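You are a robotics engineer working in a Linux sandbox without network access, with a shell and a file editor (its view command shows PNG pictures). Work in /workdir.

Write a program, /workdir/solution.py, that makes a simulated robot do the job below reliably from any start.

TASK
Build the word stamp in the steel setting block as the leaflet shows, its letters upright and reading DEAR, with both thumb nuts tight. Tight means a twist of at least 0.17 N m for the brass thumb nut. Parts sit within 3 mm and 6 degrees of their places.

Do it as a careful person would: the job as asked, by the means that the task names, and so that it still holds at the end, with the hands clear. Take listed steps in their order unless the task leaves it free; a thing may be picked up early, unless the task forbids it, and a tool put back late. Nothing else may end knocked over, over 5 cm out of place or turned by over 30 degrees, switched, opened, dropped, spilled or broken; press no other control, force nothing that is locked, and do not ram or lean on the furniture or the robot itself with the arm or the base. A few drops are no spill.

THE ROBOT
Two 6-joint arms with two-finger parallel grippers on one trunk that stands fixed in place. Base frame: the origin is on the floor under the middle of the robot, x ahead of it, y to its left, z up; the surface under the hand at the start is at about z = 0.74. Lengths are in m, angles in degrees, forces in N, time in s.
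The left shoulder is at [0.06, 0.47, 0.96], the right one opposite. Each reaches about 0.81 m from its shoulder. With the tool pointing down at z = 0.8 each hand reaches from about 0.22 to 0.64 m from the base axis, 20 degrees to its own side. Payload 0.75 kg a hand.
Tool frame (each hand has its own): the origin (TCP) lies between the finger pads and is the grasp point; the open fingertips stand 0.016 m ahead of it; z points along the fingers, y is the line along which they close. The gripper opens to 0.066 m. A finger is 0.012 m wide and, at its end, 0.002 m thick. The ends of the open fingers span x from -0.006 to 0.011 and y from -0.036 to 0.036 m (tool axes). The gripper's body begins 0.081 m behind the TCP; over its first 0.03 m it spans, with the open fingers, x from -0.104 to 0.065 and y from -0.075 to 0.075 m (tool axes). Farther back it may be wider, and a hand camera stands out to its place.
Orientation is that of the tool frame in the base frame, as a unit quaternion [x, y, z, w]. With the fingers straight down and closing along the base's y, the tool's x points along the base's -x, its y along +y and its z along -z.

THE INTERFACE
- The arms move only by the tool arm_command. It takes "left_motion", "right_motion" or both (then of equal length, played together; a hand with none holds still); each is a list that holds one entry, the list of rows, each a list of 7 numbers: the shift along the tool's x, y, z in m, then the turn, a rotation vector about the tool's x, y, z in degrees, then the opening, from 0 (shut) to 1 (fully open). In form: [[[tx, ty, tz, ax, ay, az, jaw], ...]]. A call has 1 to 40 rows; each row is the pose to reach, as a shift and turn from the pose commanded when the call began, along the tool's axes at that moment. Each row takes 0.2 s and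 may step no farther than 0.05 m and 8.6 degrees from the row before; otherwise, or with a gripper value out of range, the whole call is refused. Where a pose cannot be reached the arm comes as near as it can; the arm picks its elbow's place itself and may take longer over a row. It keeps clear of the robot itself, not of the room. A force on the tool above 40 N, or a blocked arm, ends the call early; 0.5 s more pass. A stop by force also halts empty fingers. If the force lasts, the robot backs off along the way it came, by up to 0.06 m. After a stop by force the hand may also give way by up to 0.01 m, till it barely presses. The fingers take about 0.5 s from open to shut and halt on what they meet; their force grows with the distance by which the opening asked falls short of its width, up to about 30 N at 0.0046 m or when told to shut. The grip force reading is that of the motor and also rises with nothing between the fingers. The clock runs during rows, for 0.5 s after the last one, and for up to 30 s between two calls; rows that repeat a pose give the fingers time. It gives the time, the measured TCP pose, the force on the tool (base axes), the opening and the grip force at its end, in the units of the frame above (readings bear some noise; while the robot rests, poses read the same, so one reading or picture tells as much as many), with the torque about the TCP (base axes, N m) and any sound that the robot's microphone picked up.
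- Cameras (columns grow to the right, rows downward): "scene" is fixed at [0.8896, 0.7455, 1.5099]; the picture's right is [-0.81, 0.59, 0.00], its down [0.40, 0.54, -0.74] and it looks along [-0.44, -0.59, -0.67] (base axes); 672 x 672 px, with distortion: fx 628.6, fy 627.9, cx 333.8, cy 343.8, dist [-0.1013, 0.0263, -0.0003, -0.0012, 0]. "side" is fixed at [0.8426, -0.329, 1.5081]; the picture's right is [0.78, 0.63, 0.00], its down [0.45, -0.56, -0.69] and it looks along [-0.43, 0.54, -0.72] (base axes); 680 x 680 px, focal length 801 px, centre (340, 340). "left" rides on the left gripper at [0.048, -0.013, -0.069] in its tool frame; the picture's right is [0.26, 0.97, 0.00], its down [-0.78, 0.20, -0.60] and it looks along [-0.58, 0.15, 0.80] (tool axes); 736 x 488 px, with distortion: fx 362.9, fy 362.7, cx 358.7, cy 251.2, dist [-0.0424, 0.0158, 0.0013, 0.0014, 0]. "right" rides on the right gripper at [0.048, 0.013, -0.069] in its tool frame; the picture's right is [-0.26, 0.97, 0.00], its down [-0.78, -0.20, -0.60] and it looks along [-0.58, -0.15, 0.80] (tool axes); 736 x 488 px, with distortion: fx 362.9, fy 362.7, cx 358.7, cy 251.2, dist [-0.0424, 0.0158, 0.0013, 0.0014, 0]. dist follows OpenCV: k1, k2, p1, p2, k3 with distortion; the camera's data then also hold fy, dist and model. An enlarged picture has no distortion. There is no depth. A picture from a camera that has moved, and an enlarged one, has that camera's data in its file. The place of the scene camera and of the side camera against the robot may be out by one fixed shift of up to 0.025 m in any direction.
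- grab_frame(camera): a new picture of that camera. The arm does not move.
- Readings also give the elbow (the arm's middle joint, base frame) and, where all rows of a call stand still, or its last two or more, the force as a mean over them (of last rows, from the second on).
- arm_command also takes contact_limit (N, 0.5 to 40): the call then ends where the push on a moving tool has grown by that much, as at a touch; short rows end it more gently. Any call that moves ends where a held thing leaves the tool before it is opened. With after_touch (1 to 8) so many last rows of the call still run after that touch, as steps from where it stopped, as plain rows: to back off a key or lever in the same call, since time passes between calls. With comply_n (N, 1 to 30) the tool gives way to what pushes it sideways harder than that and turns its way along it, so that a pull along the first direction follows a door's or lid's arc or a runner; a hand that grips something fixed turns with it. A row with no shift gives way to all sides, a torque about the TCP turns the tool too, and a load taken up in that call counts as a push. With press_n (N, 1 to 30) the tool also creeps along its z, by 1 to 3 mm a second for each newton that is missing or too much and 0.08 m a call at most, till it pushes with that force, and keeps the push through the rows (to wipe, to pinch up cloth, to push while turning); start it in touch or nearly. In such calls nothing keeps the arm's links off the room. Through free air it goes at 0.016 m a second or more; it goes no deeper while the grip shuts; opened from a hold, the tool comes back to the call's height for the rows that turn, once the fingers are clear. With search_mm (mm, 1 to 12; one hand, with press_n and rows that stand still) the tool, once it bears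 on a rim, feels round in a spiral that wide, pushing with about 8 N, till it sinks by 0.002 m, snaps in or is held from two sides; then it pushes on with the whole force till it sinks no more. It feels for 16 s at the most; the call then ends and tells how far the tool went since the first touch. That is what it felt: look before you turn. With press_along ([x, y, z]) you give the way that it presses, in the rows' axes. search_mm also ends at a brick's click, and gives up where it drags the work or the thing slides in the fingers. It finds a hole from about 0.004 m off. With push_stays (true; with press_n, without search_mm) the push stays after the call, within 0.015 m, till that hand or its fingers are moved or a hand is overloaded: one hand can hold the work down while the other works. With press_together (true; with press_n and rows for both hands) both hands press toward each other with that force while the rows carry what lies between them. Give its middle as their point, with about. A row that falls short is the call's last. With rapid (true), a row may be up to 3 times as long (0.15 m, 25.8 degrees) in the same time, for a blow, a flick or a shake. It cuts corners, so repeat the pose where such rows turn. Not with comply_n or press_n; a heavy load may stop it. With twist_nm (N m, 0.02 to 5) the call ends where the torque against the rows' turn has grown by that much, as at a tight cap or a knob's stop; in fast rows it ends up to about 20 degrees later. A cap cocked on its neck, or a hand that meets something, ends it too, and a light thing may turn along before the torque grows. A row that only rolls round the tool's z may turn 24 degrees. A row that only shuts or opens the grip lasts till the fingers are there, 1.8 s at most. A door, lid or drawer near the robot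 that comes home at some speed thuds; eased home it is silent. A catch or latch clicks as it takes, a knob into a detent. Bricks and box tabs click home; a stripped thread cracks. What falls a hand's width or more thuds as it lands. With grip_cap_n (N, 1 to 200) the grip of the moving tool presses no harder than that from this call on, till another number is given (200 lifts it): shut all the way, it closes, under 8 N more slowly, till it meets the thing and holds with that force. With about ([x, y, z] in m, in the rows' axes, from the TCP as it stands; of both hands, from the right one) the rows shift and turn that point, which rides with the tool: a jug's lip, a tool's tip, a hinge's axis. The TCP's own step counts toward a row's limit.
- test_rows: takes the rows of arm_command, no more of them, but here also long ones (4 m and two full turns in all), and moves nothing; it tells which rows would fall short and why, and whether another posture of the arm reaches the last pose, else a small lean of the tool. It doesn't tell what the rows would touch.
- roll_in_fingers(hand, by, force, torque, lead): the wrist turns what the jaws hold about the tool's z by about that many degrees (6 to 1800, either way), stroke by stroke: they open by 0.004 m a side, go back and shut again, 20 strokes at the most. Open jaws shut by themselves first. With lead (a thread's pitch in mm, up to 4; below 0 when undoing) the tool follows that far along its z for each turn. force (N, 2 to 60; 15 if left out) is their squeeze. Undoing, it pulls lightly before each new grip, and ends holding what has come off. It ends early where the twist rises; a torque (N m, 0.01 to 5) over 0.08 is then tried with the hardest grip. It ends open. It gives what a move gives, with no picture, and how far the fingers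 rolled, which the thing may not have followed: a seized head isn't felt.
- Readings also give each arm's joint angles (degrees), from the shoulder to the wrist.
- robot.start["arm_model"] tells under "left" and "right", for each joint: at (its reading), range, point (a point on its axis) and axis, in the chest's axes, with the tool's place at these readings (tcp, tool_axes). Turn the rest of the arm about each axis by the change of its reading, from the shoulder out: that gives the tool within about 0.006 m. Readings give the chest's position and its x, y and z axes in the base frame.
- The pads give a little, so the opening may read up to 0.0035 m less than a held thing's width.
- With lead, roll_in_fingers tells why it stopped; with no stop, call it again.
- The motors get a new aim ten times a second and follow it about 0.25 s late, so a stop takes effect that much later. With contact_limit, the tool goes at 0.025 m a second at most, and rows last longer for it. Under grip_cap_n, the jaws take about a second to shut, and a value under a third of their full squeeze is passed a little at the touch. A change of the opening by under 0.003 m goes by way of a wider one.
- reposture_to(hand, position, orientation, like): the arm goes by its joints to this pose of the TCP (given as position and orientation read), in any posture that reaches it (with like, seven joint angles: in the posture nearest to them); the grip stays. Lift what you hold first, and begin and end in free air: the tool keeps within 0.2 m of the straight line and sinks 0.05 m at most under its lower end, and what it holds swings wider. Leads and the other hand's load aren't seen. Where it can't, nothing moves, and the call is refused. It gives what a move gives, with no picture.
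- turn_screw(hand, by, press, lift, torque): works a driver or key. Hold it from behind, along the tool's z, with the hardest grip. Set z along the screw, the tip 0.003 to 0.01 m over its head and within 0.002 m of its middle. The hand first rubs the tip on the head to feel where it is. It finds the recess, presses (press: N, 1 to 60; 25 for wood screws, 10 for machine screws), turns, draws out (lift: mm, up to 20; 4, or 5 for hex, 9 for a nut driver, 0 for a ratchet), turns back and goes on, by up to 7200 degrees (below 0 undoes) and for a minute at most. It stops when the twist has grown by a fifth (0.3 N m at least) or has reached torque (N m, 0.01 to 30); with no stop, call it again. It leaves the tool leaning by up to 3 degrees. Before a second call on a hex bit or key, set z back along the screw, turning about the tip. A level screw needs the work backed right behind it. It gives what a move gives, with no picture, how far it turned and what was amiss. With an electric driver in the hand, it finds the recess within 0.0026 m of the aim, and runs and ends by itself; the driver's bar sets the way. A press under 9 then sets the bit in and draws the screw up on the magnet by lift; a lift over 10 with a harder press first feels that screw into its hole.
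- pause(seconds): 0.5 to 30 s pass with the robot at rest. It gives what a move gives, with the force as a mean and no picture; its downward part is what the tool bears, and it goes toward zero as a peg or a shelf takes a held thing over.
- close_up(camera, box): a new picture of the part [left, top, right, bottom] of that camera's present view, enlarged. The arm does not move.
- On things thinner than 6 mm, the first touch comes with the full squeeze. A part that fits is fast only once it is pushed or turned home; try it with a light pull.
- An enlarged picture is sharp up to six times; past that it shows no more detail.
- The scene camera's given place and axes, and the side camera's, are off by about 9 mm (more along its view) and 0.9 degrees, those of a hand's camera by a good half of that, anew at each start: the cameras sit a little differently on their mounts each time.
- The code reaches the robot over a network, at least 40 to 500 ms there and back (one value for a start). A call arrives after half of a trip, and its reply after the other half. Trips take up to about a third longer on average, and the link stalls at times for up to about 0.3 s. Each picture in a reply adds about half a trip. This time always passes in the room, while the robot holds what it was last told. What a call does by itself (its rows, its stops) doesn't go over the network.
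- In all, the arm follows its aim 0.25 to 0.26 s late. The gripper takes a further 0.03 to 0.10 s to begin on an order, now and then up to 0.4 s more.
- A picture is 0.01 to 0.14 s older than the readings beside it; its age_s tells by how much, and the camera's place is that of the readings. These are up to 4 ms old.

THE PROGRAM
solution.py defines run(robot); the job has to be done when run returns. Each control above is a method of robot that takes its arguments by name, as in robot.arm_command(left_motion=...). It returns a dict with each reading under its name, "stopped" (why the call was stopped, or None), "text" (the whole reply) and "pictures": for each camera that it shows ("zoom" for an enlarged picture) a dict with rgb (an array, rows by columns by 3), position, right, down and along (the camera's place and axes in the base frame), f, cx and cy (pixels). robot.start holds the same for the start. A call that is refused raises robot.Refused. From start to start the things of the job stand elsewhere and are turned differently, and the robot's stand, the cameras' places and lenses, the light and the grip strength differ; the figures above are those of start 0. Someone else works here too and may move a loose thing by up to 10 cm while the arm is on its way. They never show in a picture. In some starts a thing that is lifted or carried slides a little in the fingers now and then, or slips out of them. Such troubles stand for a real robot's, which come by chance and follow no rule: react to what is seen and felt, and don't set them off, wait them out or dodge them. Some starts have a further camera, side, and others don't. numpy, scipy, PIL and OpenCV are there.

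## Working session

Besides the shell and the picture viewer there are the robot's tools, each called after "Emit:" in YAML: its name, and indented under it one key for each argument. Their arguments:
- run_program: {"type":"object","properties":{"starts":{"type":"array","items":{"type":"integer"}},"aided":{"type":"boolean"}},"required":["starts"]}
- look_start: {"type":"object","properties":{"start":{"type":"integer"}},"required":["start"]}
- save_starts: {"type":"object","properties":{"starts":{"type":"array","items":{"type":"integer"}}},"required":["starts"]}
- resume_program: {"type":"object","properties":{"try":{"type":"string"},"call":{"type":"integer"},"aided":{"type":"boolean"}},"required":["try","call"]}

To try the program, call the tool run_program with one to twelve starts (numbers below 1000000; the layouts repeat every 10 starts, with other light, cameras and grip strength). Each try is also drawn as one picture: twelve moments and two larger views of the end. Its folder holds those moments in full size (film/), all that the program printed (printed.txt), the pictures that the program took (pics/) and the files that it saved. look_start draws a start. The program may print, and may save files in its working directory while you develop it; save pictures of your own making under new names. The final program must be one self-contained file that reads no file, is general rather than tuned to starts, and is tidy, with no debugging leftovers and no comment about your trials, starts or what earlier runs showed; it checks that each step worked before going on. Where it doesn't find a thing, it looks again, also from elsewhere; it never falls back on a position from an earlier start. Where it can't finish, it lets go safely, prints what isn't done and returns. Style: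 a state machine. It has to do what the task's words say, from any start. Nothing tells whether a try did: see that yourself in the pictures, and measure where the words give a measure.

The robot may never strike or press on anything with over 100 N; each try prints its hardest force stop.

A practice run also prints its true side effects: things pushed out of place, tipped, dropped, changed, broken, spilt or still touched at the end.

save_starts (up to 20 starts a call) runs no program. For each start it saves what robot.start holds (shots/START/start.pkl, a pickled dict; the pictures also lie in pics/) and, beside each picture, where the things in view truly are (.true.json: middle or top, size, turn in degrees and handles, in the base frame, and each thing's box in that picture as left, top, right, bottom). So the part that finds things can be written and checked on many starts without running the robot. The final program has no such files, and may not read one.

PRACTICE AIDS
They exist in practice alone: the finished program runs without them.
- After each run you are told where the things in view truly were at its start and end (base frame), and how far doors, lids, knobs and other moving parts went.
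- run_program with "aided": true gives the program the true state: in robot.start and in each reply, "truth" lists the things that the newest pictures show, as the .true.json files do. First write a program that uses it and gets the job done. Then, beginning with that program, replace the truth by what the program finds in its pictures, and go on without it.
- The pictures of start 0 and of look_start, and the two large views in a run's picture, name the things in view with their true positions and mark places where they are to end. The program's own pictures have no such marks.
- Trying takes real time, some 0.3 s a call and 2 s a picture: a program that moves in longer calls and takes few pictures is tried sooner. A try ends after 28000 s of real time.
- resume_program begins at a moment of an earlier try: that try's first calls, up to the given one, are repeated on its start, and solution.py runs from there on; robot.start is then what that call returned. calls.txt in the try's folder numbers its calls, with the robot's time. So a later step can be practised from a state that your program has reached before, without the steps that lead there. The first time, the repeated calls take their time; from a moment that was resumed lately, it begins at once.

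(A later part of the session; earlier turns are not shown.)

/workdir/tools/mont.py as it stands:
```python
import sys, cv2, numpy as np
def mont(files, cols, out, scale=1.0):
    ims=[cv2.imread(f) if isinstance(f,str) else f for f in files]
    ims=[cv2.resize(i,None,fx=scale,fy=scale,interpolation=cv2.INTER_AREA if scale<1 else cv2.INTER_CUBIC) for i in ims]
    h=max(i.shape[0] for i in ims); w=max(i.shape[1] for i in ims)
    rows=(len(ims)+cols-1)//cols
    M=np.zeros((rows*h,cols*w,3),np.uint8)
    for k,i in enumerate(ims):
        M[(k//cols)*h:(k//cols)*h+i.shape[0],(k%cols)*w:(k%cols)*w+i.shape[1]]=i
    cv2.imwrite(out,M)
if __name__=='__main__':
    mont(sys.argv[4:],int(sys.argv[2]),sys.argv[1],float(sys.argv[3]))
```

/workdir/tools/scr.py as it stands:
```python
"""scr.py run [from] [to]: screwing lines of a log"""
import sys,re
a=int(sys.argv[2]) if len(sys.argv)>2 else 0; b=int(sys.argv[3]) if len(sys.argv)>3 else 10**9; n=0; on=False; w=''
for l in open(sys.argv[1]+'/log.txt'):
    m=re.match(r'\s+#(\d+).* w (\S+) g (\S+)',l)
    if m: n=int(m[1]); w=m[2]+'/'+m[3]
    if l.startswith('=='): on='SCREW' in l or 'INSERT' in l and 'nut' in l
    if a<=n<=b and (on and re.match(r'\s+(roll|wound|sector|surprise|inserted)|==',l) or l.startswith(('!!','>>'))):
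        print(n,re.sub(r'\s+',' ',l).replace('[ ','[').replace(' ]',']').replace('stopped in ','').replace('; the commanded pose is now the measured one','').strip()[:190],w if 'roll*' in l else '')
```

View /workdir/runs/041_start127/film.png

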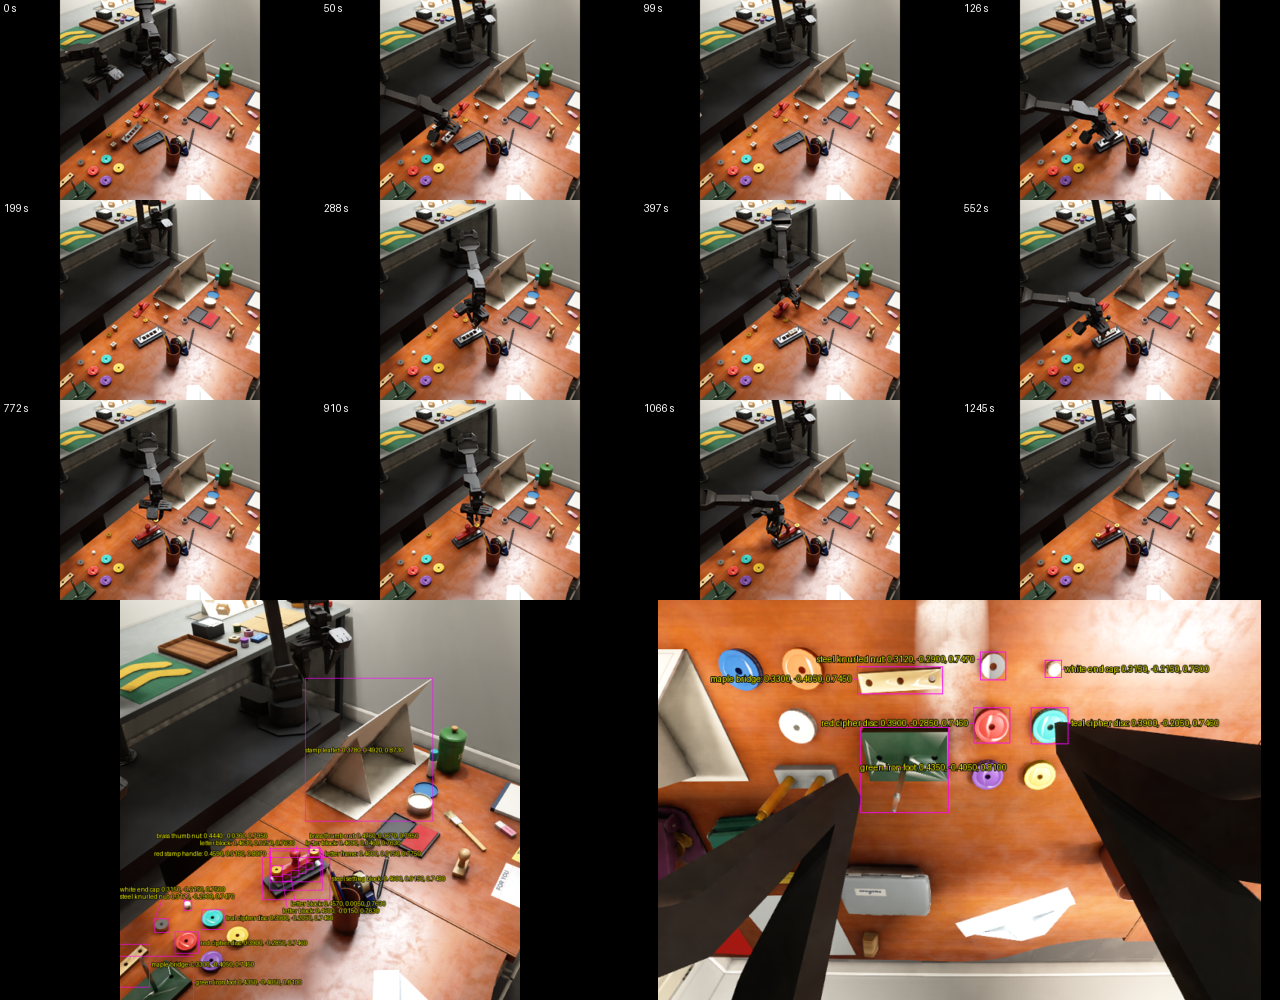

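```bash
cd /workdir && python tools/scr.py runs/041_start127 500 700 | cut -c1-150
```

```text
501 roll q5 -154 twist -0.038 T 0.009 Fz 0 h 3.03 lvl 3.0 astray [0.1 -0.6 -1.5] lag [-0.85 -0.56] bias [0.03 -0.12 0.03 -0.01 0.12] 
501 surprise frame 24 
501 surprise handle 33 
501 wound h 2.97 gap 2.64 handle frame [-0.41 -0.51 28.15 -0.03 0.09 0.04] block [463.21 14.29 72.98] 
504 roll* q5 155 twist 0.043 T 0.034 Fz 9 h 2.97 lvl -1.7 astray [-0.7 -0.7 -3.6] lag [-0.67 -0.05] 23.2/27
506 roll q5 -154 twist -0.013 T 0.012 Fz -0 h 2.11 lvl 2.1 astray [0.7 -0.2 -2.4] lag [-1.21 -0.84] bias [0.03 -0.12 -0.18 -0.01 0.31] 
506 surprise frame 22 
506 surprise handle 27 
506 wound h 2.07 gap 1.73 handle frame [-0.41 -0.51 28.15 -0.02 0.09 0.04] block [463.23 14.28 72.97] 
509 roll* q5 155 twist 0.103 T 0.071 Fz 1 h 2.07 lvl -3.3 astray [0.8 -0.5 -2.9] lag [-0.73 -0.46] 23.9/27
511 roll q5 -154 twist -0.050 T 0.006 Fz -1 h 1.21 lvl 1.2 astray [1. -0.9 -0.1] lag [-0.99 -0.68] bias [0.03 -0.12 -0.2 0.02 0.18] 
511 surprise frame 24 
511 surprise handle 23 
511 wound h 1.17 gap 0.83 handle frame [-0.41 -0.51 28.15 -0.02 0.09 0.04] block [463.23 14.28 72.96] 
514 roll* q5 -21 twist 0.046 T 0.078 Fz -0 h 1.17 lvl -1.5 astray [0.4 -0.8 -0.1] lag [-0.74 -0.55] 23.7/28
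514 sector [-153.71 156.29] 
516 roll q5 -153 twist -0.052 T -0.030 Fz 0 h 0.80 lvl 0.8 astray [-0.1 1.4 0.5] lag [-0.91 -0.53] bias [0. -0.12 -0.14 -0.04 0.21] 
516 surprise handle 55 
516 wound h 1.20 gap 0.86 handle frame [-0.41 -0.51 28.16 -0.02 0.09 0.04] block [463.25 14.28 72.94] 
519 roll* q5 -149 twist 0.077 T 0.075 Fz 3 h 1.20 lvl 0.1 astray [-0.5 -0.4 -0.7] lag [-1.17 -0.44] 23.3/26
520 roll* q5 -143 twist 0.087 T 0.100 Fz 1 h 1.19 lvl 0.1 astray [-0.3 -0.4 -0.6] lag [-1.08 -0.66] 23.3/27
521 roll* q5 -138 twist 0.081 T 0.070 Fz 6 h 1.18 lvl 0.1 astray [-0.5 -0.5 -0.8] lag [-0.9 -0.87] 23.3/27
522 roll* q5 -132 twist 0.074 T 0.099 Fz 3 h 1.16 lvl 0.1 astray [-0.5 -0.8 -0.4] lag [-0.91 -0.44] 23.3/27
523 roll* q5 -114 twist 0.061 T 0.091 Fz 1 h 1.14 lvl 0.1 astray [-0.5 -0.6 -0.4] lag [-0.83 -0.61] 23.3/27
524 roll* q5 -96 twist 0.066 T 0.107 Fz 3 h 1.09 lvl 0.1 astray [-1. -0.9 -0.5] lag [-0.83 -0.43] 23.3/27
525 roll* q5 -91 twist 0.072 T 0.084 Fz 2 h 1.04 lvl 0.1 astray [-0.9 -0.9 -0.4] lag [-0.77 -0.54] 23.3/27
526 roll* q5 -85 twist 0.077 T 0.108 Fz 0 h 1.03 lvl 0.1 astray [-1. -0.9 -0.4] lag [-0.81 -0.4] 23.3/27
527 roll* q5 -80 twist 0.099 T 0.077 Fz 0 h 1.01 lvl 0.1 astray [-1. -0.8 -0.3] lag [-0.78 -0.51] 23.3/27
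528 roll* q5 -74 twist 0.093 T 0.080 Fz -0 h 1.00 lvl 0.1 astray [-1. -0.6 -0.2] lag [-0.74 -0.55] 23.3/27
529 roll* q5 -57 twist 0.094 T 0.093 Fz 0 h 0.98 lvl 0.1 astray [-0.9 -0.7 -0.3] lag [-0.74 -0.47] 23.3/27
530 roll* q5 -39 twist 0.074 T 0.042 Fz 2 h 0.93 lvl 0.1 astray [-1.1 -0.5 -0.4] lag [-0.71 -0.53] 23.3/27
531 roll* q5 -21 twist 0.101 T 0.094 Fz 4 h 0.88 lvl 0.1 astray [-1. -0.3 -0.3] lag [-0.74 -0.4] 23.3/27
532 roll* q5 -3 twist 0.075 T 0.131 Fz 2 h 0.84 lvl 0.1 astray [-1.2 -0.3 -0.4] lag [-0.7 -0.6] 23.3/27
533 roll* q5 3 twist 0.101 T 0.143 Fz 1 h 0.79 lvl 0.1 astray [-1.3 -0.3 -0.4] lag [-0.69 -0.55] 23.3/27
538 >> The second nut is made snug. 
538 == SCREW first nut at 538 cpu 159 
554 sector [18.46 -161.54] 
556 roll q5 19 twist -0.022 T -0.001 Fz 0 h 1.13 lvl 1.1 astray [-1.2 -2. -1.6] lag [-1.26 -0.58] bias [0.01 0.06 0.09 -0.06 -0.21] 
556 surprise setting block 25 
556 surprise setting block 25 
556 surprise handle 22 
556 wound h 0.91 gap 0.74 handle frame [-0.41 -0.33 28.2 -0.08 0.13 0.01] block [462.92 15.62 72.85] 
559 roll* q5 -19 twist 0.142 T 0.131 Fz 5 h 0.91 lvl -2.9 astray [4.6 1.1 -1.4] lag [-0.66 -0.28] 23.3/27
559 sector [18.31 -161.69] 
561 roll q5 19 twist -0.023 T -0.027 Fz 1 h 0.80 lvl 0.8 astray [1.2 1.6 1.9] lag [-1. -0.15] bias [-0.06 0.06 0.19 -0.02 -0.16] 
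561 wound h 0.69 gap 0.51 handle frame [-0.39 -0.27 28.18 -0.14 0.1 0.02] block [462.84 15.71 72.86] 
564 roll* q5 14 twist 0.123 T 0.141 Fz 4 h 0.69 lvl 1.0 astray [1.6 0. 1.1] lag [-0.97 -0.55] 24.0/27
565 roll* q5 8 twist 0.056 T 0.049 Fz 3 h 0.68 lvl 1.0 astray [1.2 -0.1 0.9] lag [-0.66 -0.73] 23.5/27
566 roll* q5 3 twist 0.095 T 0.095 Fz 2 h 0.66 lvl 1.0 astray [0.4 0.1 0.7] lag [-0.5 -0.49] 23.5/27
567 roll* q5 -14 twist 0.129 T 0.174 Fz 7 h 0.64 lvl 1.0 astray [0.6 -0.4 0.6] lag [-0.5 -0.2] 23.8/27
568 roll* q5 -20 twist 0.073 T 0.112 Fz 6 h 0.60 lvl 1.0 astray [1. -0.7 -0.2] lag [-0.48 -0.4] 23.6/27
569 roll* q5 -26 twist 0.041 T 0.065 Fz 7 h 0.58 lvl 1.0 astray [0.5 -0.3 -0.4] lag [-0.49 -0.39] 23.5/27
570 roll* q5 -31 twist 0.194 T 0.235 Fz 6 h 0.56 lvl 1.0 astray [0.7 -0.3 -0.9] lag [-0.59 -0.29] 23.5/27
571 roll* q5 -36 twist 0.245 T 0.313 Fz 3 h 0.55 lvl 1.0 astray [-0.3 -0.3 -0.5] lag [-0.51 -0.6] 23.7/27
576 >> The first nut is tightened. 
576 == SCREW second nut at 576 cpu 170 
578 surprise setting block 42 
580 surprise setting block 34 
584 sector [-153.89 156.11] 
584 sector [-153.89 156.11] 
586 roll q5 -154 twist -0.053 T -0.043 Fz 0 h 0.73 lvl 0.7 astray [1.5 -0.3 0.4] lag [-1.01 -0.33] bias [-0.03 -0.02 0.04 0.06 -0.04] 
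586 surprise handle 36 
586 wound h 0.72 gap 0.40 handle frame [-0.4 -0.27 28.14 -0.13 0.09 0.] block [463.26 14.28 72.86] 
589 roll* q5 -149 twist 0.092 T 0.078 Fz 6 h 0.72 lvl 0.2 astray [-0.4 -0.5 0.4] lag [-0.65 -0.26] 23.7/27
590 roll* q5 -144 twist 0.145 T 0.189 Fz 9 h 0.71 lvl 0.2 astray [-1. -0.4 0.4] lag [-0.72 -0.12] 23.7/27
591 roll* q5 -139 twist 0.190 T 0.258 Fz 6 h 0.69 lvl 0.2 astray [-1.1 -0.2 0.2] lag [-0.59 -0.56] 23.5/28
592 roll* q5 -134 twist 0.208 T 0.256 Fz 3 h 0.68 lvl 0.2 astray [-1. -0.2 0.1] lag [-0.55 -0.4] 24.0/27
593 roll* q5 -127 twist 0.128 T 0.167 Fz 3 h 0.66 lvl 0.2 astray [-1.1 -0.3 -0.] lag [-0.7 -0.05] 24.0/27
594 roll* q5 -121 twist 0.042 T 0.061 Fz 2 h 0.64 lvl 0.2 astray [-1.2 -0.4 0.2] lag [-0.73 -0.24] 23.4/27
595 roll* q5 -116 twist 0.146 T 0.150 Fz 4 h 0.63 lvl 0.2 astray [-1.1 -0.4 0.1] lag [-0.61 -0.56] 23.2/27
596 roll* q5 -111 twist 0.224 T 0.317 Fz 4 h 0.61 lvl 0.2 astray [-1.9 -0.3 -0.1] lag [-0.79 -0.03] 23.8/27
601 >> The second nut is tightened. 
```

```bash
cd /workdir && python tools/scr.py runs/041_start125 540 660 | cut -c1-170
```

```text
540 roll* q5 -157 twist -0.013 T -0.001 Fz 8 h 3.64 lvl -0.3 astray [-2.2 1.9 -2.4] lag [-0.17 -0.33] 23.4/33
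542 roll q5 154 twist 0.008 T 0.015 Fz -0 h 2.78 lvl 2.8 astray [-0.5 0.6 -0.5] lag [-0.78 -0.36] bias [0.09 -0.13 0.06 0.04 -0.09] 
542 surprise handle 31 
542 wound h 2.86 gap 2.57 handle frame [-0.27 -0.23 28.12 -0.13 -0.06 -0.14] block [455.58 156.27 89.36] 
545 roll* q5 -156 twist 0.076 T 0.045 Fz 7 h 2.86 lvl -0.5 astray [-2. 1.8 -1.7] lag [-0.21 -0.23] 23.4/33
547 roll q5 154 twist -0.002 T -0.030 Fz 0 h 1.99 lvl 2.0 astray [-1.4 0.5 -0.3] lag [-0.66 -0.43] bias [0.02 -0.13 0.04 0.15 0.06] 
549 roll q5 104 twist -0.018 T -0.035 Fz 1 h 1.78 lvl 1.8 astray [-0.7 -1.4 -0.3] lag [-0.64 -0.65] bias [-0. -0.13 -0.08 0.03 -0.02] 
550 roll q5 153 twist -0.053 T -0.037 Fz 0 h 1.78 lvl 1.8 astray [-0.7 -0.4 -0.1] lag [-0.69 -0.51] bias [-0.02 -0.13 -0.07 -0.05 -0.06] 
550 wound h 1.69 gap 1.15 handle frame [-0.28 -0.13 28.3 -0.17 -0.14 -0.08] block [455.55 156.23 89.38] 
553 roll* q5 -156 twist 0.124 T 0.142 Fz 2 h 1.69 lvl -1.3 astray [-3.8 1.9 -2.1] lag [-0.29 -0.41] 23.4/33
553 sector [153.44 -156.56] 
555 roll q5 153 twist -0.050 T -0.039 Fz 1 h 0.83 lvl 0.8 astray [-0.1 0.7 -0.4] lag [-0.67 -0.48] bias [0.03 -0.13 -0.05 -0.12 -0.11] 
555 wound h 0.92 gap 0.37 handle frame [-0.28 -0.12 28.3 -0.17 -0.15 -0.07] block [455.6 156.22 89.33] 
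558 roll* q5 148 twist 0.046 T 0.040 Fz 4 h 0.92 lvl -0.4 astray [-1. 1.5 -0.6] lag [-0.43 -0.32] 23.6/32
559 roll* q5 143 twist 0.066 T 0.106 Fz 3 h 0.90 lvl -0.4 astray [-0.8 1.5 -0.6] lag [-0.46 -0.27] 23.6/33
560 roll* q5 138 twist 0.084 T 0.106 Fz 3 h 0.89 lvl -0.4 astray [-0.6 1.4 -0.6] lag [-0.41 -0.41] 23.6/33
561 roll* q5 132 twist 0.090 T 0.080 Fz 7 h 0.87 lvl -0.4 astray [-0.7 1.4 -0.6] lag [-0.48 -0.2] 23.5/33
562 roll* q5 126 twist 0.071 T 0.149 Fz 3 h 0.86 lvl -0.4 astray [-0.5 1.5 -0.3] lag [-0.5 -0.22] 23.5/33
567 >> The second nut is made snug. 
567 == SCREW first nut at 567 cpu 151 
569 surprise handle 49 
569 surprise setting block 47 
571 surprise handle 24 
577 sector [162.29 -167.71] 
579 roll q5 163 twist -0.002 T 0.007 Fz -1 h 1.82 lvl 1.8 astray [-1.1 1. 0.7] lag [-1.2 -0.41] bias [-0.03 -0.04 -0.1 0.08 0.31] 
581 roll q5 113 twist -0.003 T -0.017 Fz 0 h 2.05 lvl 2.0 astray [0.5 -2.4 1.2] lag [-1.14 -0.66] bias [-0.05 -0.04 -0.15 -0. 0.03] 
582 roll q5 162 twist -0.049 T 0.004 Fz -0 h 2.05 lvl 2.0 astray [-0.8 1.1 1.1] lag [-1.11 -0.43] bias [-0.05 -0.04 -0.07 0.07 0.04] 
582 surprise handle 26 
584 roll q5 113 twist 0.016 T 0.001 Fz 1 h 1.94 lvl 1.9 astray [0.4 -0.8 1.3] lag [-0.9 -0.84] bias [-0.06 -0.04 -0.23 0.01 0.06] 
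585 roll q5 163 twist 0.010 T -0.025 Fz -0 h 1.94 lvl 1.9 astray [-1.8 1.8 0.9] lag [-1.08 -0.19] bias [-0.06 -0.04 0.02 0.08 0.05] 
585 surprise handle 26 
587 roll q5 113 twist 0.026 T 0.025 Fz 0 h 1.91 lvl 1.9 astray [0.4 -0.7 0.9] lag [-0.85 -0.75] bias [-0.07 -0.04 -0.14 0.04 0.08] 
588 roll q5 162 twist -0.033 T 0.006 Fz -1 h 1.91 lvl 1.9 astray [-1.6 1.3 0.6] lag [-1.01 -0.24] bias [-0.05 -0.04 0.03 -0.01 0.1] 
590 roll q5 113 twist 0.016 T 0.023 Fz -0 h 1.91 lvl 1.9 astray [1.2 -0.9 0.6] lag [-0.75 -0.94] bias [-0.04 -0.04 -0.23 -0.05 0.2] 
591 roll q5 163 twist -0.007 T -0.021 Fz -0 h 1.91 lvl 1.9 astray [-1.2 2.4 0.2] lag [-0.96 -0.31] bias [-0.04 -0.04 -0.05 0.1 0.21] 
591 surprise handle 27 
593 roll q5 113 twist 0.000 T -0.014 Fz 1 h 1.93 lvl 1.9 astray [1.4 -2. 0.4] lag [-0.83 -0.84] bias [-0.03 -0.04 -0.22 0.04 0.08] 
594 roll q5 162 twist -0.025 T 0.002 Fz 0 h 1.93 lvl 1.9 astray [0.4 1.2 0.7] lag [-0.91 -0.41] bias [0. -0.04 -0.09 0.03 -0.1] 
594 surprise handle 28 
594 wound h 1.93 gap 1.64 handle frame [-0.23 -0.13 28.31 -0.15 -0.14 -0.05] block [456.23 156.28 88.35] 
597 roll* q5 59 twist 0.000 T 0.011 Fz -0 h 1.93 lvl 0.3 astray [-7.4 6.4 2.8] lag [-0.26 -0.12] row 9 (left hand): the held thing left the tool 0.0/26
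597 !! TROUBLE the hand was pushed off the first nut 
597 >> screw: the hand was pushed off the first nut 
601 == SCREW first nut at 601 cpu 165 
603 surprise setting block 28 
608 sector [162.51 -167.49] 
610 roll q5 163 twist -0.007 T -0.019 Fz 0 h 1.74 lvl 1.7 astray [-0.6 -1.3 -1.] lag [-0.79 -0.28] bias [0.05 -0.2 0.21 0.08 0.08] 
612 roll q5 113 twist -0.027 T -0.007 Fz 0 h 1.57 lvl 1.6 astray [-0.7 -2.4 -0.1] lag [-0.89 -0.74] bias [0.03 -0.2 -0.04 -0.08 0.12] 
613 roll q5 163 twist -0.007 T -0.004 Fz 1 h 1.57 lvl 1.6 astray [-0.8 -0.4 0.1] lag [-0.8 -0.36] bias [-0.04 -0.2 0.03 0.01 0.1] 
615 roll q5 113 twist -0.005 T -0.006 Fz 1 h 1.56 lvl 1.6 astray [-0.8 -0.9 1.] lag [-0.85 -0.58] bias [-0.06 -0.2 -0.05 -0.09 0.08] 
616 roll q5 163 twist -0.007 T 0.001 Fz 0 h 1.56 lvl 1.6 astray [-1. 0.8 0.8] lag [-0.8 -0.26] bias [-0.08 -0.2 0.07 0.01 0.05] 
618 roll q5 113 twist 0.047 T 0.044 Fz 1 h 1.64 lvl 1.6 astray [0.3 -0.4 1.3] lag [-0.69 -0.65] bias [-0.1 -0.2 -0.07 0.07 0.05] 
619 roll q5 162 twist -0.026 T -0.027 Fz 0 h 1.64 lvl 1.6 astray [-1.9 0.3 1.2] lag [-0.81 0.05] bias [-0.1 -0.2 0.21 0.01 -0.1] 
621 roll q5 113 twist 0.023 T 0.012 Fz 0 h 1.71 lvl 1.7 astray [0.6 -1.2 0.3] lag [-0.82 -0.5] bias [-0.06 -0.2 0.08 -0.08 -0.16] 
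622 roll q5 162 twist -0.021 T -0.037 Fz 0 h 1.71 lvl 1.7 astray [-1.7 0.8 0.2] lag [-0.77 -0.38] bias [-0.06 -0.2 0.08 -0.07 0.03] 
624 roll q5 113 twist 0.033 T 0.029 Fz 0 h 1.77 lvl 1.8 astray [0.6 -0.7 1.7] lag [-0.74 -0.49] bias [-0.05 -0.2 0.02 -0.08 -0.12] 
625 roll q5 162 twist -0.038 T -0.019 Fz 0 h 1.77 lvl 1.8 astray [-0.8 0.7 -0.1] lag [-0.75 -0.4] bias [-0.03 -0.2 0.04 -0.09 -0.06] 
627 roll q5 113 twist -0.005 T -0.005 Fz 0 h 1.80 lvl 1.8 astray [0.6 -0.7 0.6] lag [-0.86 -0.63] bias [0.01 -0.2 -0.07 -0.15 -0.11] 
627 !! TROUBLE the fingers do not come to rest round the first nut 
627 >> screw: the fingers do not come to rest round the first nut 
631 == SCREW first nut at 631 cpu 178 
639 sector [162.63 -167.37] 
641 roll q5 163 twist -0.020 T -0.028 Fz 1 h 1.87 lvl 1.9 astray [-0.1 -0.9 0.2] lag [-0.79 -0.26] bias [0.06 -0.03 0.09 0.12 0.12] 
643 roll q5 113 twist 0.016 T 0.004 Fz 1 h 1.69 lvl 1.7 astray [-0.5 -1. 1.6] lag [-0.72 -0.56] bias [0.06 -0.03 -0.01 0.01 0.06] 
644 roll q5 162 twist -0.047 T -0.027 Fz 0 h 1.69 lvl 1.7 astray [-0.5 0.3 -0.6] lag [-0.73 -0.35] bias [0.06 -0.03 0.05 0.04 0.07] 
644 wound h 1.70 gap 1.25 handle frame [-0.21 -0.02 28.49 -0.3 -0.15 -0.09] block [456.77 156.54 88.36] 
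647 roll* q5 57 twist 0.000 T 0.003 Fz -1 h 1.70 lvl -1.7 astray [-10.3 7.4 1.1] lag [-0.25 -0.12] row 10 (left hand): the held thing left the tool 0.0/26
647 !! TROUBLE the hand was pushed off the first nut 
647 >> screw: the hand was pushed off the first nut 
651 == SCREW first nut at 651 cpu 186 
659 sector [162.53 -167.47] 
```

```bash
cd /workdir && ls runs/041_start125/v5[6-9]*.jpg runs/041_start125/v6[0-4]*.jpg; sed -n 1368,1445p runs/041_start125/log.txt | cut -c1-200
```

```text
runs/041_start125/v570.jpg
runs/041_start125/v572.jpg
runs/041_start125/v580.jpg
runs/041_start125/v583.jpg
runs/041_start125/v586.jpg
runs/041_start125/v589.jpg
runs/041_start125/v592.jpg
runs/041_start125/v595.jpg
runs/041_start125/v604.jpg
runs/041_start125/v606.jpg
runs/041_start125/v611.jpg
runs/041_start125/v614.jpg
runs/041_start125/v617.jpg
runs/041_start125/v620.jpg
runs/041_start125/v623.jpg
runs/041_start125/v626.jpg
runs/041_start125/v634.jpg
runs/041_start125/v636.jpg
runs/041_start125/v642.jpg
runs/041_start125/v645.jpg
== SCREW first nut at 567 cpu 151
   #568 t1181 l arm_ xyz [459.8 146.3 867.3] F [-5.7  4.2 -0.1] w 65.9 g 0 
   #569 t1189 l arm_ xyz [456.6  92.7 872.8] F [-5.66  5.1  -0.28] w 65.9 g 0 
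  look v570 left
      surprise handle 49
     sight setting block ok 0.73,0.72/0.78 moved [-0.49 -1.01 -0.34 -0.35 -0.15 -0.95]
      surprise setting block 47
      -> setting block on table [456.37 155.65   0.13   1.24   0.72  88.39] chi 10
   #571 t1193 l arm_ xyz [454.4  90.6 833.5] F [-0.03  0.14  1.61] w 36.9 g 0 
  look v572 left
      surprise handle 24
     sight setting block ok 0.75,0.70/0.68 moved [ 0.15 -0.1  -0.24 -0.26  0.    0.16]
      -> setting block on table [456.34 155.49   0.12   1.19   0.59  88.3 ] chi 7
   #573 t1196 l arm_ xyz [455.7  90.2 820.3] F [-0.51  0.29  1.66] w 36.9 g 0 
      off left [-0.06  0.32 -5.45] [-0.06 -0.1   0.04]
      trim [-0.05 -0.33  0.04]
   #574 t1198 l arm_ xyz [457.2  89.3 819.2] F [ 0.9 -1.6  1.3] w 36.9 g 0 
      off left [-1.54  1.25 -4.28] [ 0.17  0.33 -0.31]
      off left [-1.54  1.25 -4.28] [ 0.17  0.33 -0.31]
   #575 t1200 l arm_ xyz [456.4  90.1 817.9] F [ 1.63 -1.35  1.19] w 36.9 g 0 
      off left [-0.74  0.43 -3.03] [ 0.    0.14 -0.3 ]
   #576 t1201 l arm_ xyz [456.2  90.4 817.4] F [-0.52  0.03  1.45] w 36.9 g 0 
      off left [-0.53  0.13 -2.53] [-0.03  0.03 -0.3 ]
   #577 t1203 l arm_ xyz [453.9  92.4 812.9] F [-3.55  2.84  0.69] w 36.9 g 0 
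      off left [ 1.73 -1.94  1.81] [-0.68 -0.62 -0.19]
      sector [ 162.29 -167.71]
   #578 t1204 l arm_ xyz [454.   92.4 812.7] F [-1.77  1.56  1.02] w 32.9 g 0 
   #579 t1209 l arm_ xyz [458.6  91.4 815.6] F [ 0.9 -1.  -0.7] w 32.9 g 0 
      roll q5 163 twist -0.002 T 0.007 Fz -1 h 1.82 lvl 1.8 astray [-1.1  1.   0.7] lag [-1.2  -0.41] bias [-0.03 -0.04 -0.1   0.08  0.31] 
  look v580 left
     sight first nut ok 0.87,0.86/1.00 moved [ 0.04  0.12  0.44 -0.03  0.25 -0.  ]
      -> first nut on frame [-54.22   0.34  39.64  -0.51  -0.06  -0.  ] chi 3
   #581 t1213 l arm_ xyz [458.5  93.4 816.3] F [-1.3  0.5  0.4] w 32.9 g 0 
      roll q5 113 twist -0.003 T -0.017 Fz 0 h 2.05 lvl 2.0 astray [ 0.5 -2.4  1.2] lag [-1.14 -0.66] bias [-0.05 -0.04 -0.15 -0.    0.03] 
   #582 t1215 l arm_ xyz [458.5  91.9 816.3] F [-1.8  0.7 -0.1] w 32.9 g 0 
      roll q5 162 twist -0.049 T 0.004 Fz -0 h 2.05 lvl 2.0 astray [-0.8  1.1  1.1] lag [-1.11 -0.43] bias [-0.05 -0.04 -0.07  0.07  0.04] 
  look v583 left
      surprise handle 26
     sight first nut ok 0.90,0.89/1.00 moved [-0.61  0.32 -0.13 -0.04 -0.3  -0.01]
      -> first nut on frame [-54.34   0.44  39.53  -0.53  -0.12  -0.  ] chi 16
   #584 t1218 l arm_ xyz [459.6  93.2 816.2] F [-1.   1.5  1. ] w 32.9 g 0 
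      roll q5 113 twist 0.016 T 0.001 Fz 1 h 1.94 lvl 1.9 astray [ 0.4 -0.8  1.3] lag [-0.9  -0.84] bias [-0.06 -0.04 -0.23  0.01  0.06] 
   #585 t1220 l arm_ xyz [459.3  91.7 815.9] F [ 1.6 -2.3 -0.2] w 32.9 g 0 
      roll q5 163 twist 0.010 T -0.025 Fz -0 h 1.94 lvl 1.9 astray [-1.8  1.8  0.9] lag [-1.08 -0.19] bias [-0.06 -0.04  0.02  0.08  0.05] 
  look v586 left
      surprise handle 26
     sight first nut ok 0.93,0.92/1.00 moved [-0.48  0.21  0.04 -0.12 -0.19 -0.  ]
      -> first nut on frame [-54.41   0.51  39.51  -0.6   -0.13   0.  ] chi 9
   #587 t1224 l arm_ xyz [459.7  93.1 815.7] F [-3.7  3.   0. ] w 32.9 g 0 
      roll q5 113 twist 0.026 T 0.025 Fz 0 h 1.91 lvl 1.9 astray [ 0.4 -0.7  0.9] lag [-0.85 -0.75] bias [-0.07 -0.04 -0.14  0.04  0.08] 
   #588 t1226 l arm_ xyz [458.9  91.6 815.6] F [-0.3 -0.7 -0.7] w 32.9 g 0 
      roll q5 162 twist -0.033 T 0.006 Fz -1 h 1.91 lvl 1.9 astray [-1.6  1.3  0.6] lag [-1.01 -0.24] bias [-0.05 -0.04  0.03 -0.01  0.1 ] 
  look v589 left
     sight first nut ok 0.95,0.93/1.00 moved [-0.39  0.16  0.1  -0.08 -0.11 -0.  ]
      -> first nut on frame [-54.46   0.56  39.51  -0.65  -0.12   0.  ] chi 6
   #590 t1230 l arm_ xyz [460.   94.  815.4] F [-0.8  0.1 -0.1] w 32.9 g 0 
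      roll q5 113 twist 0.016 T 0.023 Fz -0 h 1.91 lvl 1.9 astray [ 1.2 -0.9  0.6] lag [-0.75 -0.94] bias [-0.04 -0.04 -0.23 -0.05  0.2 ] 
   #591 t1232 l arm_ xyz [459.6  92.5 815.1] F [ 2.3 -1.4 -0.4] w 32.9 g 0 
      roll q5 163 twist -0.007 T -0.021 Fz -0 h 1.91 lvl 1.9 astray [-1.2  2.4  0.2] lag [-0.96 -0.31] bias [-0.04 -0.04 -0.05  0.1   0.21] 
  look v592 left
      surprise handle 27
     sight first nut ok 0.93,0.90/1.00 moved [-0.31  0.17  0.11 -0.08 -0.13 -0.  ]
      -> first nut on frame [-54.5    0.6   39.52  -0.7   -0.14   0.  ] chi 4
   #593 t1235 l arm_ xyz [458.9  94.4 815.1] F [-1.5  1.9  0.7] w 32.9 g 0 
      roll q5 113 twist 0.000 T -0.014 Fz 1 h 1.93 lvl 1.9 astray [ 1.4 -2.   0.4] lag [-0.83 -0.84] bias [-0.03 -0.04 -0.22  0.04  0.08] 
   #594 t1237 l arm_ xyz [457.9  93.2 815.6] F [-4.4  5.6  0.4] w 32.9 g 0 
      roll q5 162 twist -0.025 T 0.002 Fz 0 h 1.93 lvl 1.9 astray [0.4 1.2 0.7] lag [-0.91 -0.41] bias [ 0.   -0.04 -0.09  0.03 -0.1 ] 
  look v595 left
      surprise handle 28
     sight first nut ok 0.93,0.93/1.00 moved [-0.32  0.12  0.04 -0.05 -0.08 -0.  ]
      -> first nut on frame [-54.54   0.62  39.52  -0.72  -0.14   0.  ] chi 4
      wound h 1.93 gap 1.64 handle frame [-0.23 -0.13 28.31 -0.15 -0.14 -0.05] block [456.23 156.28  88.35]
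   #596 t1240 l arm_ xyz [458.2  92.9 815.9] F [ 0.02 -0.29  1.34] w 23.8 g 32 
   #597 t1243 l arm_ xyz [456.6  82.2 817.8] F [ 1.8 -1.8 -0.3] w 0.0 g 26 stopped in row 9 (left hand): the held thing left the tool; the commanded pose is now the measured one
      roll* q5 59 twist 0.000 T 0.011 Fz -0 h 1.93 lvl 0.3 astray [-7.4  6.4  2.8] lag [-0.26 -0.12] stopped in row 9 (left hand): the held thing left the tool; the commanded pose is now the measured 
!! TROUBLE the hand was pushed off the first nut
>> screw: the hand was pushed off the first nut
== RECOVER first nut at 597 cpu 164
```

```bash
cd /workdir && python tools/mont.py /tmp/m.png 2 1 runs/041_start125/v580.jpg runs/041_start125/v595.jpg runs/041_start125/v645.jpg runs/041_start125/v572.jpg
```

```text
(no output)
```

View /tmp/m.png

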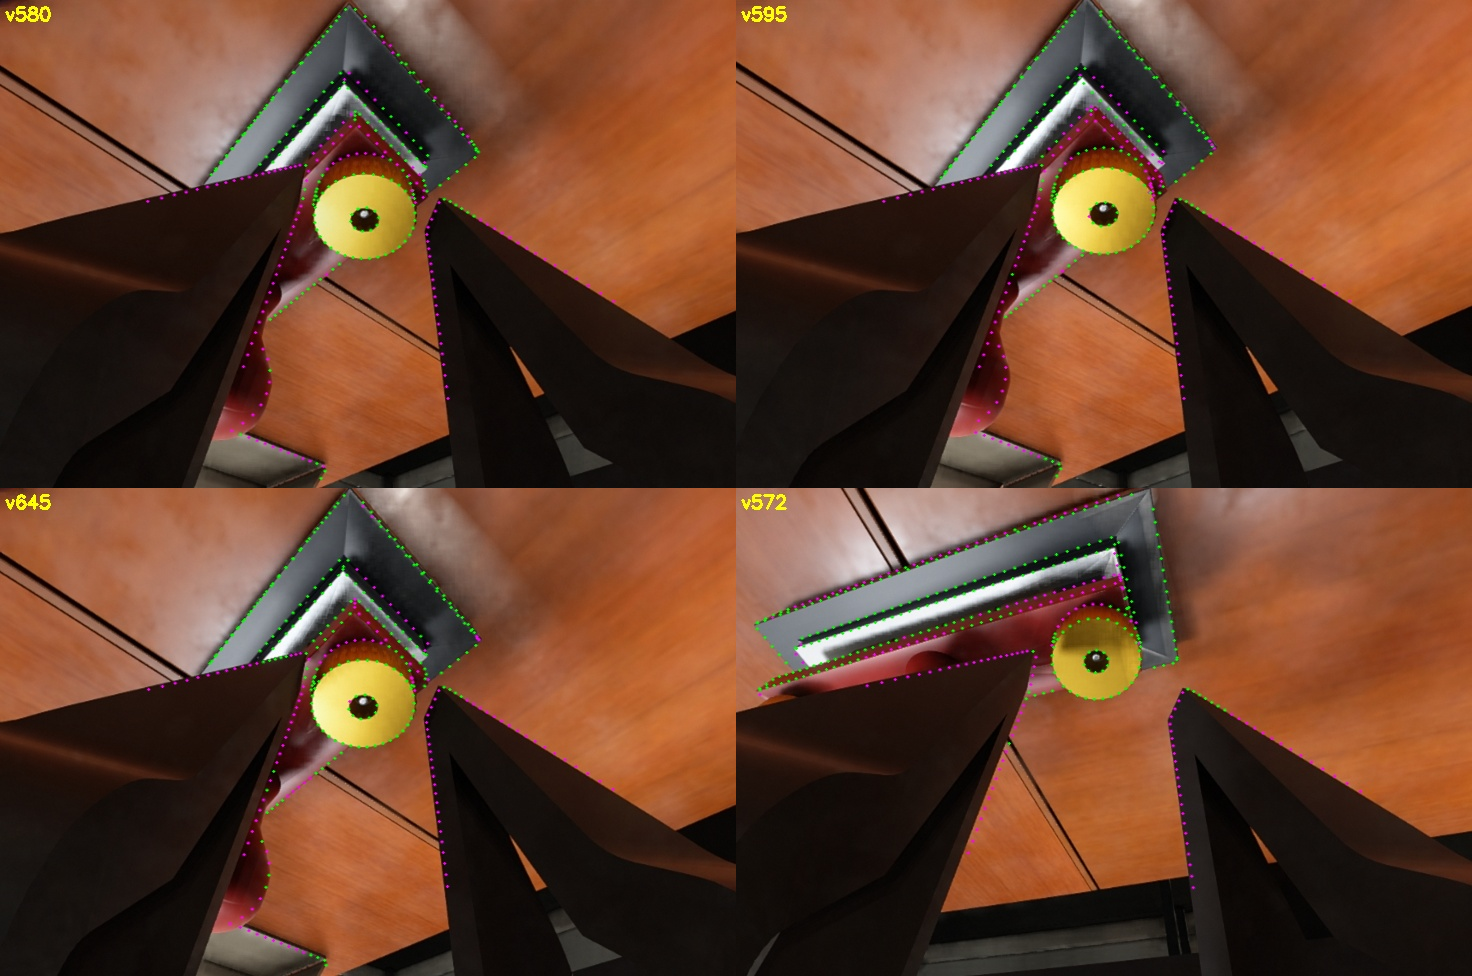

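```bash
cd /workdir && python tools/scr.py runs/041_start125 660 760 | grep -v "roll q5 113\|surprise" | cut -c1-190
```

```text
661 roll q5 163 twist -0.003 T -0.016 Fz 0 h 1.65 lvl 1.6 astray [-0.3 1. 0.8] lag [-0.99 -0.33] bias [0.07 -0.08 0.07 0.01 0.03] 
664 roll q5 162 twist -0.049 T -0.005 Fz 1 h 1.71 lvl 1.7 astray [-0.8 0.2 -0.4] lag [-0.96 -0.24] bias [0.08 -0.08 0.1 0.01 0.02] 
664 wound h 1.72 gap 1.24 handle frame [-0.23 -0.02 28.52 -0.36 -0.15 -0.1] block [456.78 156.58 88.33] 
667 roll* q5 30 twist 0.000 T 0.013 Fz -1 h 1.72 lvl -1.7 astray [-4.4 6.4 0.9] lag [-0.25 -0.12] row 11 (left hand): the held thing left the tool 0.3/26
667 !! TROUBLE the hand was pushed off the first nut 
667 >> screw: the hand was pushed off the first nut 
671 == SCREW first nut at 671 cpu 191 
679 sector [162.35 -167.65] 
681 roll q5 162 twist -0.044 T -0.043 Fz 0 h 1.66 lvl 1.7 astray [0.1 0.8 0.4] lag [-0.97 -0.11] bias [0.08 -0.17 0.27 0.07 -0.01] 
681 wound h 1.74 gap 1.25 handle frame [-0.25 -0.02 28.53 -0.41 -0.15 -0.11] block [456.94 156.6 88.29] 
684 roll* q5 32 twist 0.000 T -0.004 Fz -1 h 1.74 lvl -1.0 astray [-3.9 2.8 1.9] lag [-0.25 -0.12] row 11 (left hand): the held thing left the tool 0.0/25
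684 !! TROUBLE the hand was pushed off the first nut 
684 >> screw: the hand was pushed off the first nut 
688 == SCREW first nut at 688 cpu 198 
697 sector [162.5 -167.5] 
699 roll q5 163 twist -0.015 T -0.025 Fz -1 h 1.67 lvl 1.7 astray [0.1 -0.7 -0.5] lag [-0.92 -0.41] bias [0.06 -0.11 0.06 0.07 0.12] 
701 roll q5 114 twist 0.051 T -0.009 Fz -0 h 1.70 lvl 1.7 astray [-0.6 -2. -0.4] lag [-0.95 -0.83] bias [-0.01 -0.11 -0.16 0.02 0.13] 
702 roll q5 162 twist -0.058 T -0.026 Fz 0 h 1.70 lvl 1.7 astray [-0.9 -0.6 -0.3] lag [-0.99 -0.55] bias [-0.04 -0.11 -0.13 -0.02 0.15] 
705 roll q5 163 twist -0.027 T -0.003 Fz 0 h 1.55 lvl 1.5 astray [-2. 1. 0.9] lag [-0.92 -0.43] bias [-0.1 -0.11 -0.12 0.02 0.26] 
708 roll q5 163 twist -0.009 T -0.054 Fz 0 h 1.58 lvl 1.6 astray [-1.9 1. 1.1] lag [-0.82 -0.46] bias [-0.14 -0.11 -0.11 0.04 0.13] 
710 roll q5 114 twist 0.057 T 0.044 Fz 1 h 1.62 lvl 1.6 astray [-0.8 0.5 2.6] lag [-0.72 -0.42] bias [-0.15 -0.11 -0.04 -0.08 -0.02] 
711 roll q5 163 twist -0.034 T -0.014 Fz 0 h 1.62 lvl 1.6 astray [-1.5 1.4 -0.2] lag [-0.84 -0.46] bias [-0.14 -0.11 -0.03 -0.02 0.16] 
714 roll q5 163 twist -0.026 T -0.026 Fz 0 h 1.66 lvl 1.7 astray [-0.8 2. 0.4] lag [-0.79 -0.61] bias [-0.07 -0.11 -0.19 0.06 0.31] 
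714 wound h 1.69 gap 1.19 handle frame [-0.24 -0.02 28.55 -0.45 -0.16 -0.11] block [457.3 156.69 88.27] 
717 roll* q5 36 twist 0.000 T -0.015 Fz 0 h 1.69 lvl -0.9 astray [-1.4 3.9 1.8] lag [-0.25 -0.12] row 11 (left hand): the held thing left the tool 0.1/26
717 !! TROUBLE the hand was pushed off the first nut 
717 >> screw: the hand was pushed off the first nut 
721 == SCREW first nut at 721 cpu 211 
731 sector [161.99 -168.01] 
733 roll q5 162 twist -0.017 T -0.036 Fz -0 h 1.61 lvl 1.6 astray [0.2 -0.3 -0.4] lag [-1.16 -0.48] bias [0.06 -0.14 0.02 0.12 0.14] 
736 roll q5 162 twist -0.039 T -0.021 Fz -1 h 1.56 lvl 1.6 astray [-2.8 0.6 0.9] lag [-1.17 -0.23] bias [0.02 -0.14 0.08 0. 0.1] 
739 roll q5 162 twist -0.017 T -0.027 Fz 0 h 1.68 lvl 1.7 astray [-1.2 0.6 0.8] lag [-0.98 -0.3] bias [-0.02 -0.14 0.03 -0.03 -0.] 
742 roll q5 162 twist -0.049 T 0.005 Fz 1 h 1.65 lvl 1.6 astray [-3.4 0.3 1.1] lag [-1.01 -0.14] bias [-0.1 -0.14 0.12 -0.04 0.08] 
745 roll q5 162 twist -0.014 T 0.005 Fz -1 h 1.73 lvl 1.7 astray [-0.1 1.2 0.3] lag [-0.9 -0.46] bias [-0.1 -0.14 -0.02 -0.02 0.04] 
745 wound h 1.73 gap 1.27 handle frame [-0.29 -0.02 28.51 -0.48 -0.16 -0.11] block [459.64 156.74 87.65] 
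748 roll* q5 37 twist 0.000 T -0.003 Fz 1 h 1.73 lvl -0.8 astray [-4. 6.9 2.3] lag [-0.26 -0.12] row 11 (left hand): the held thing left the tool 0.0/26
748 !! TROUBLE the hand was pushed off the first nut 
748 >> screw: the hand was pushed off the first nut 
749 >> Not done: the first nut is not tightened. 
749 >> Not done: the second nut is not tightened. 
```

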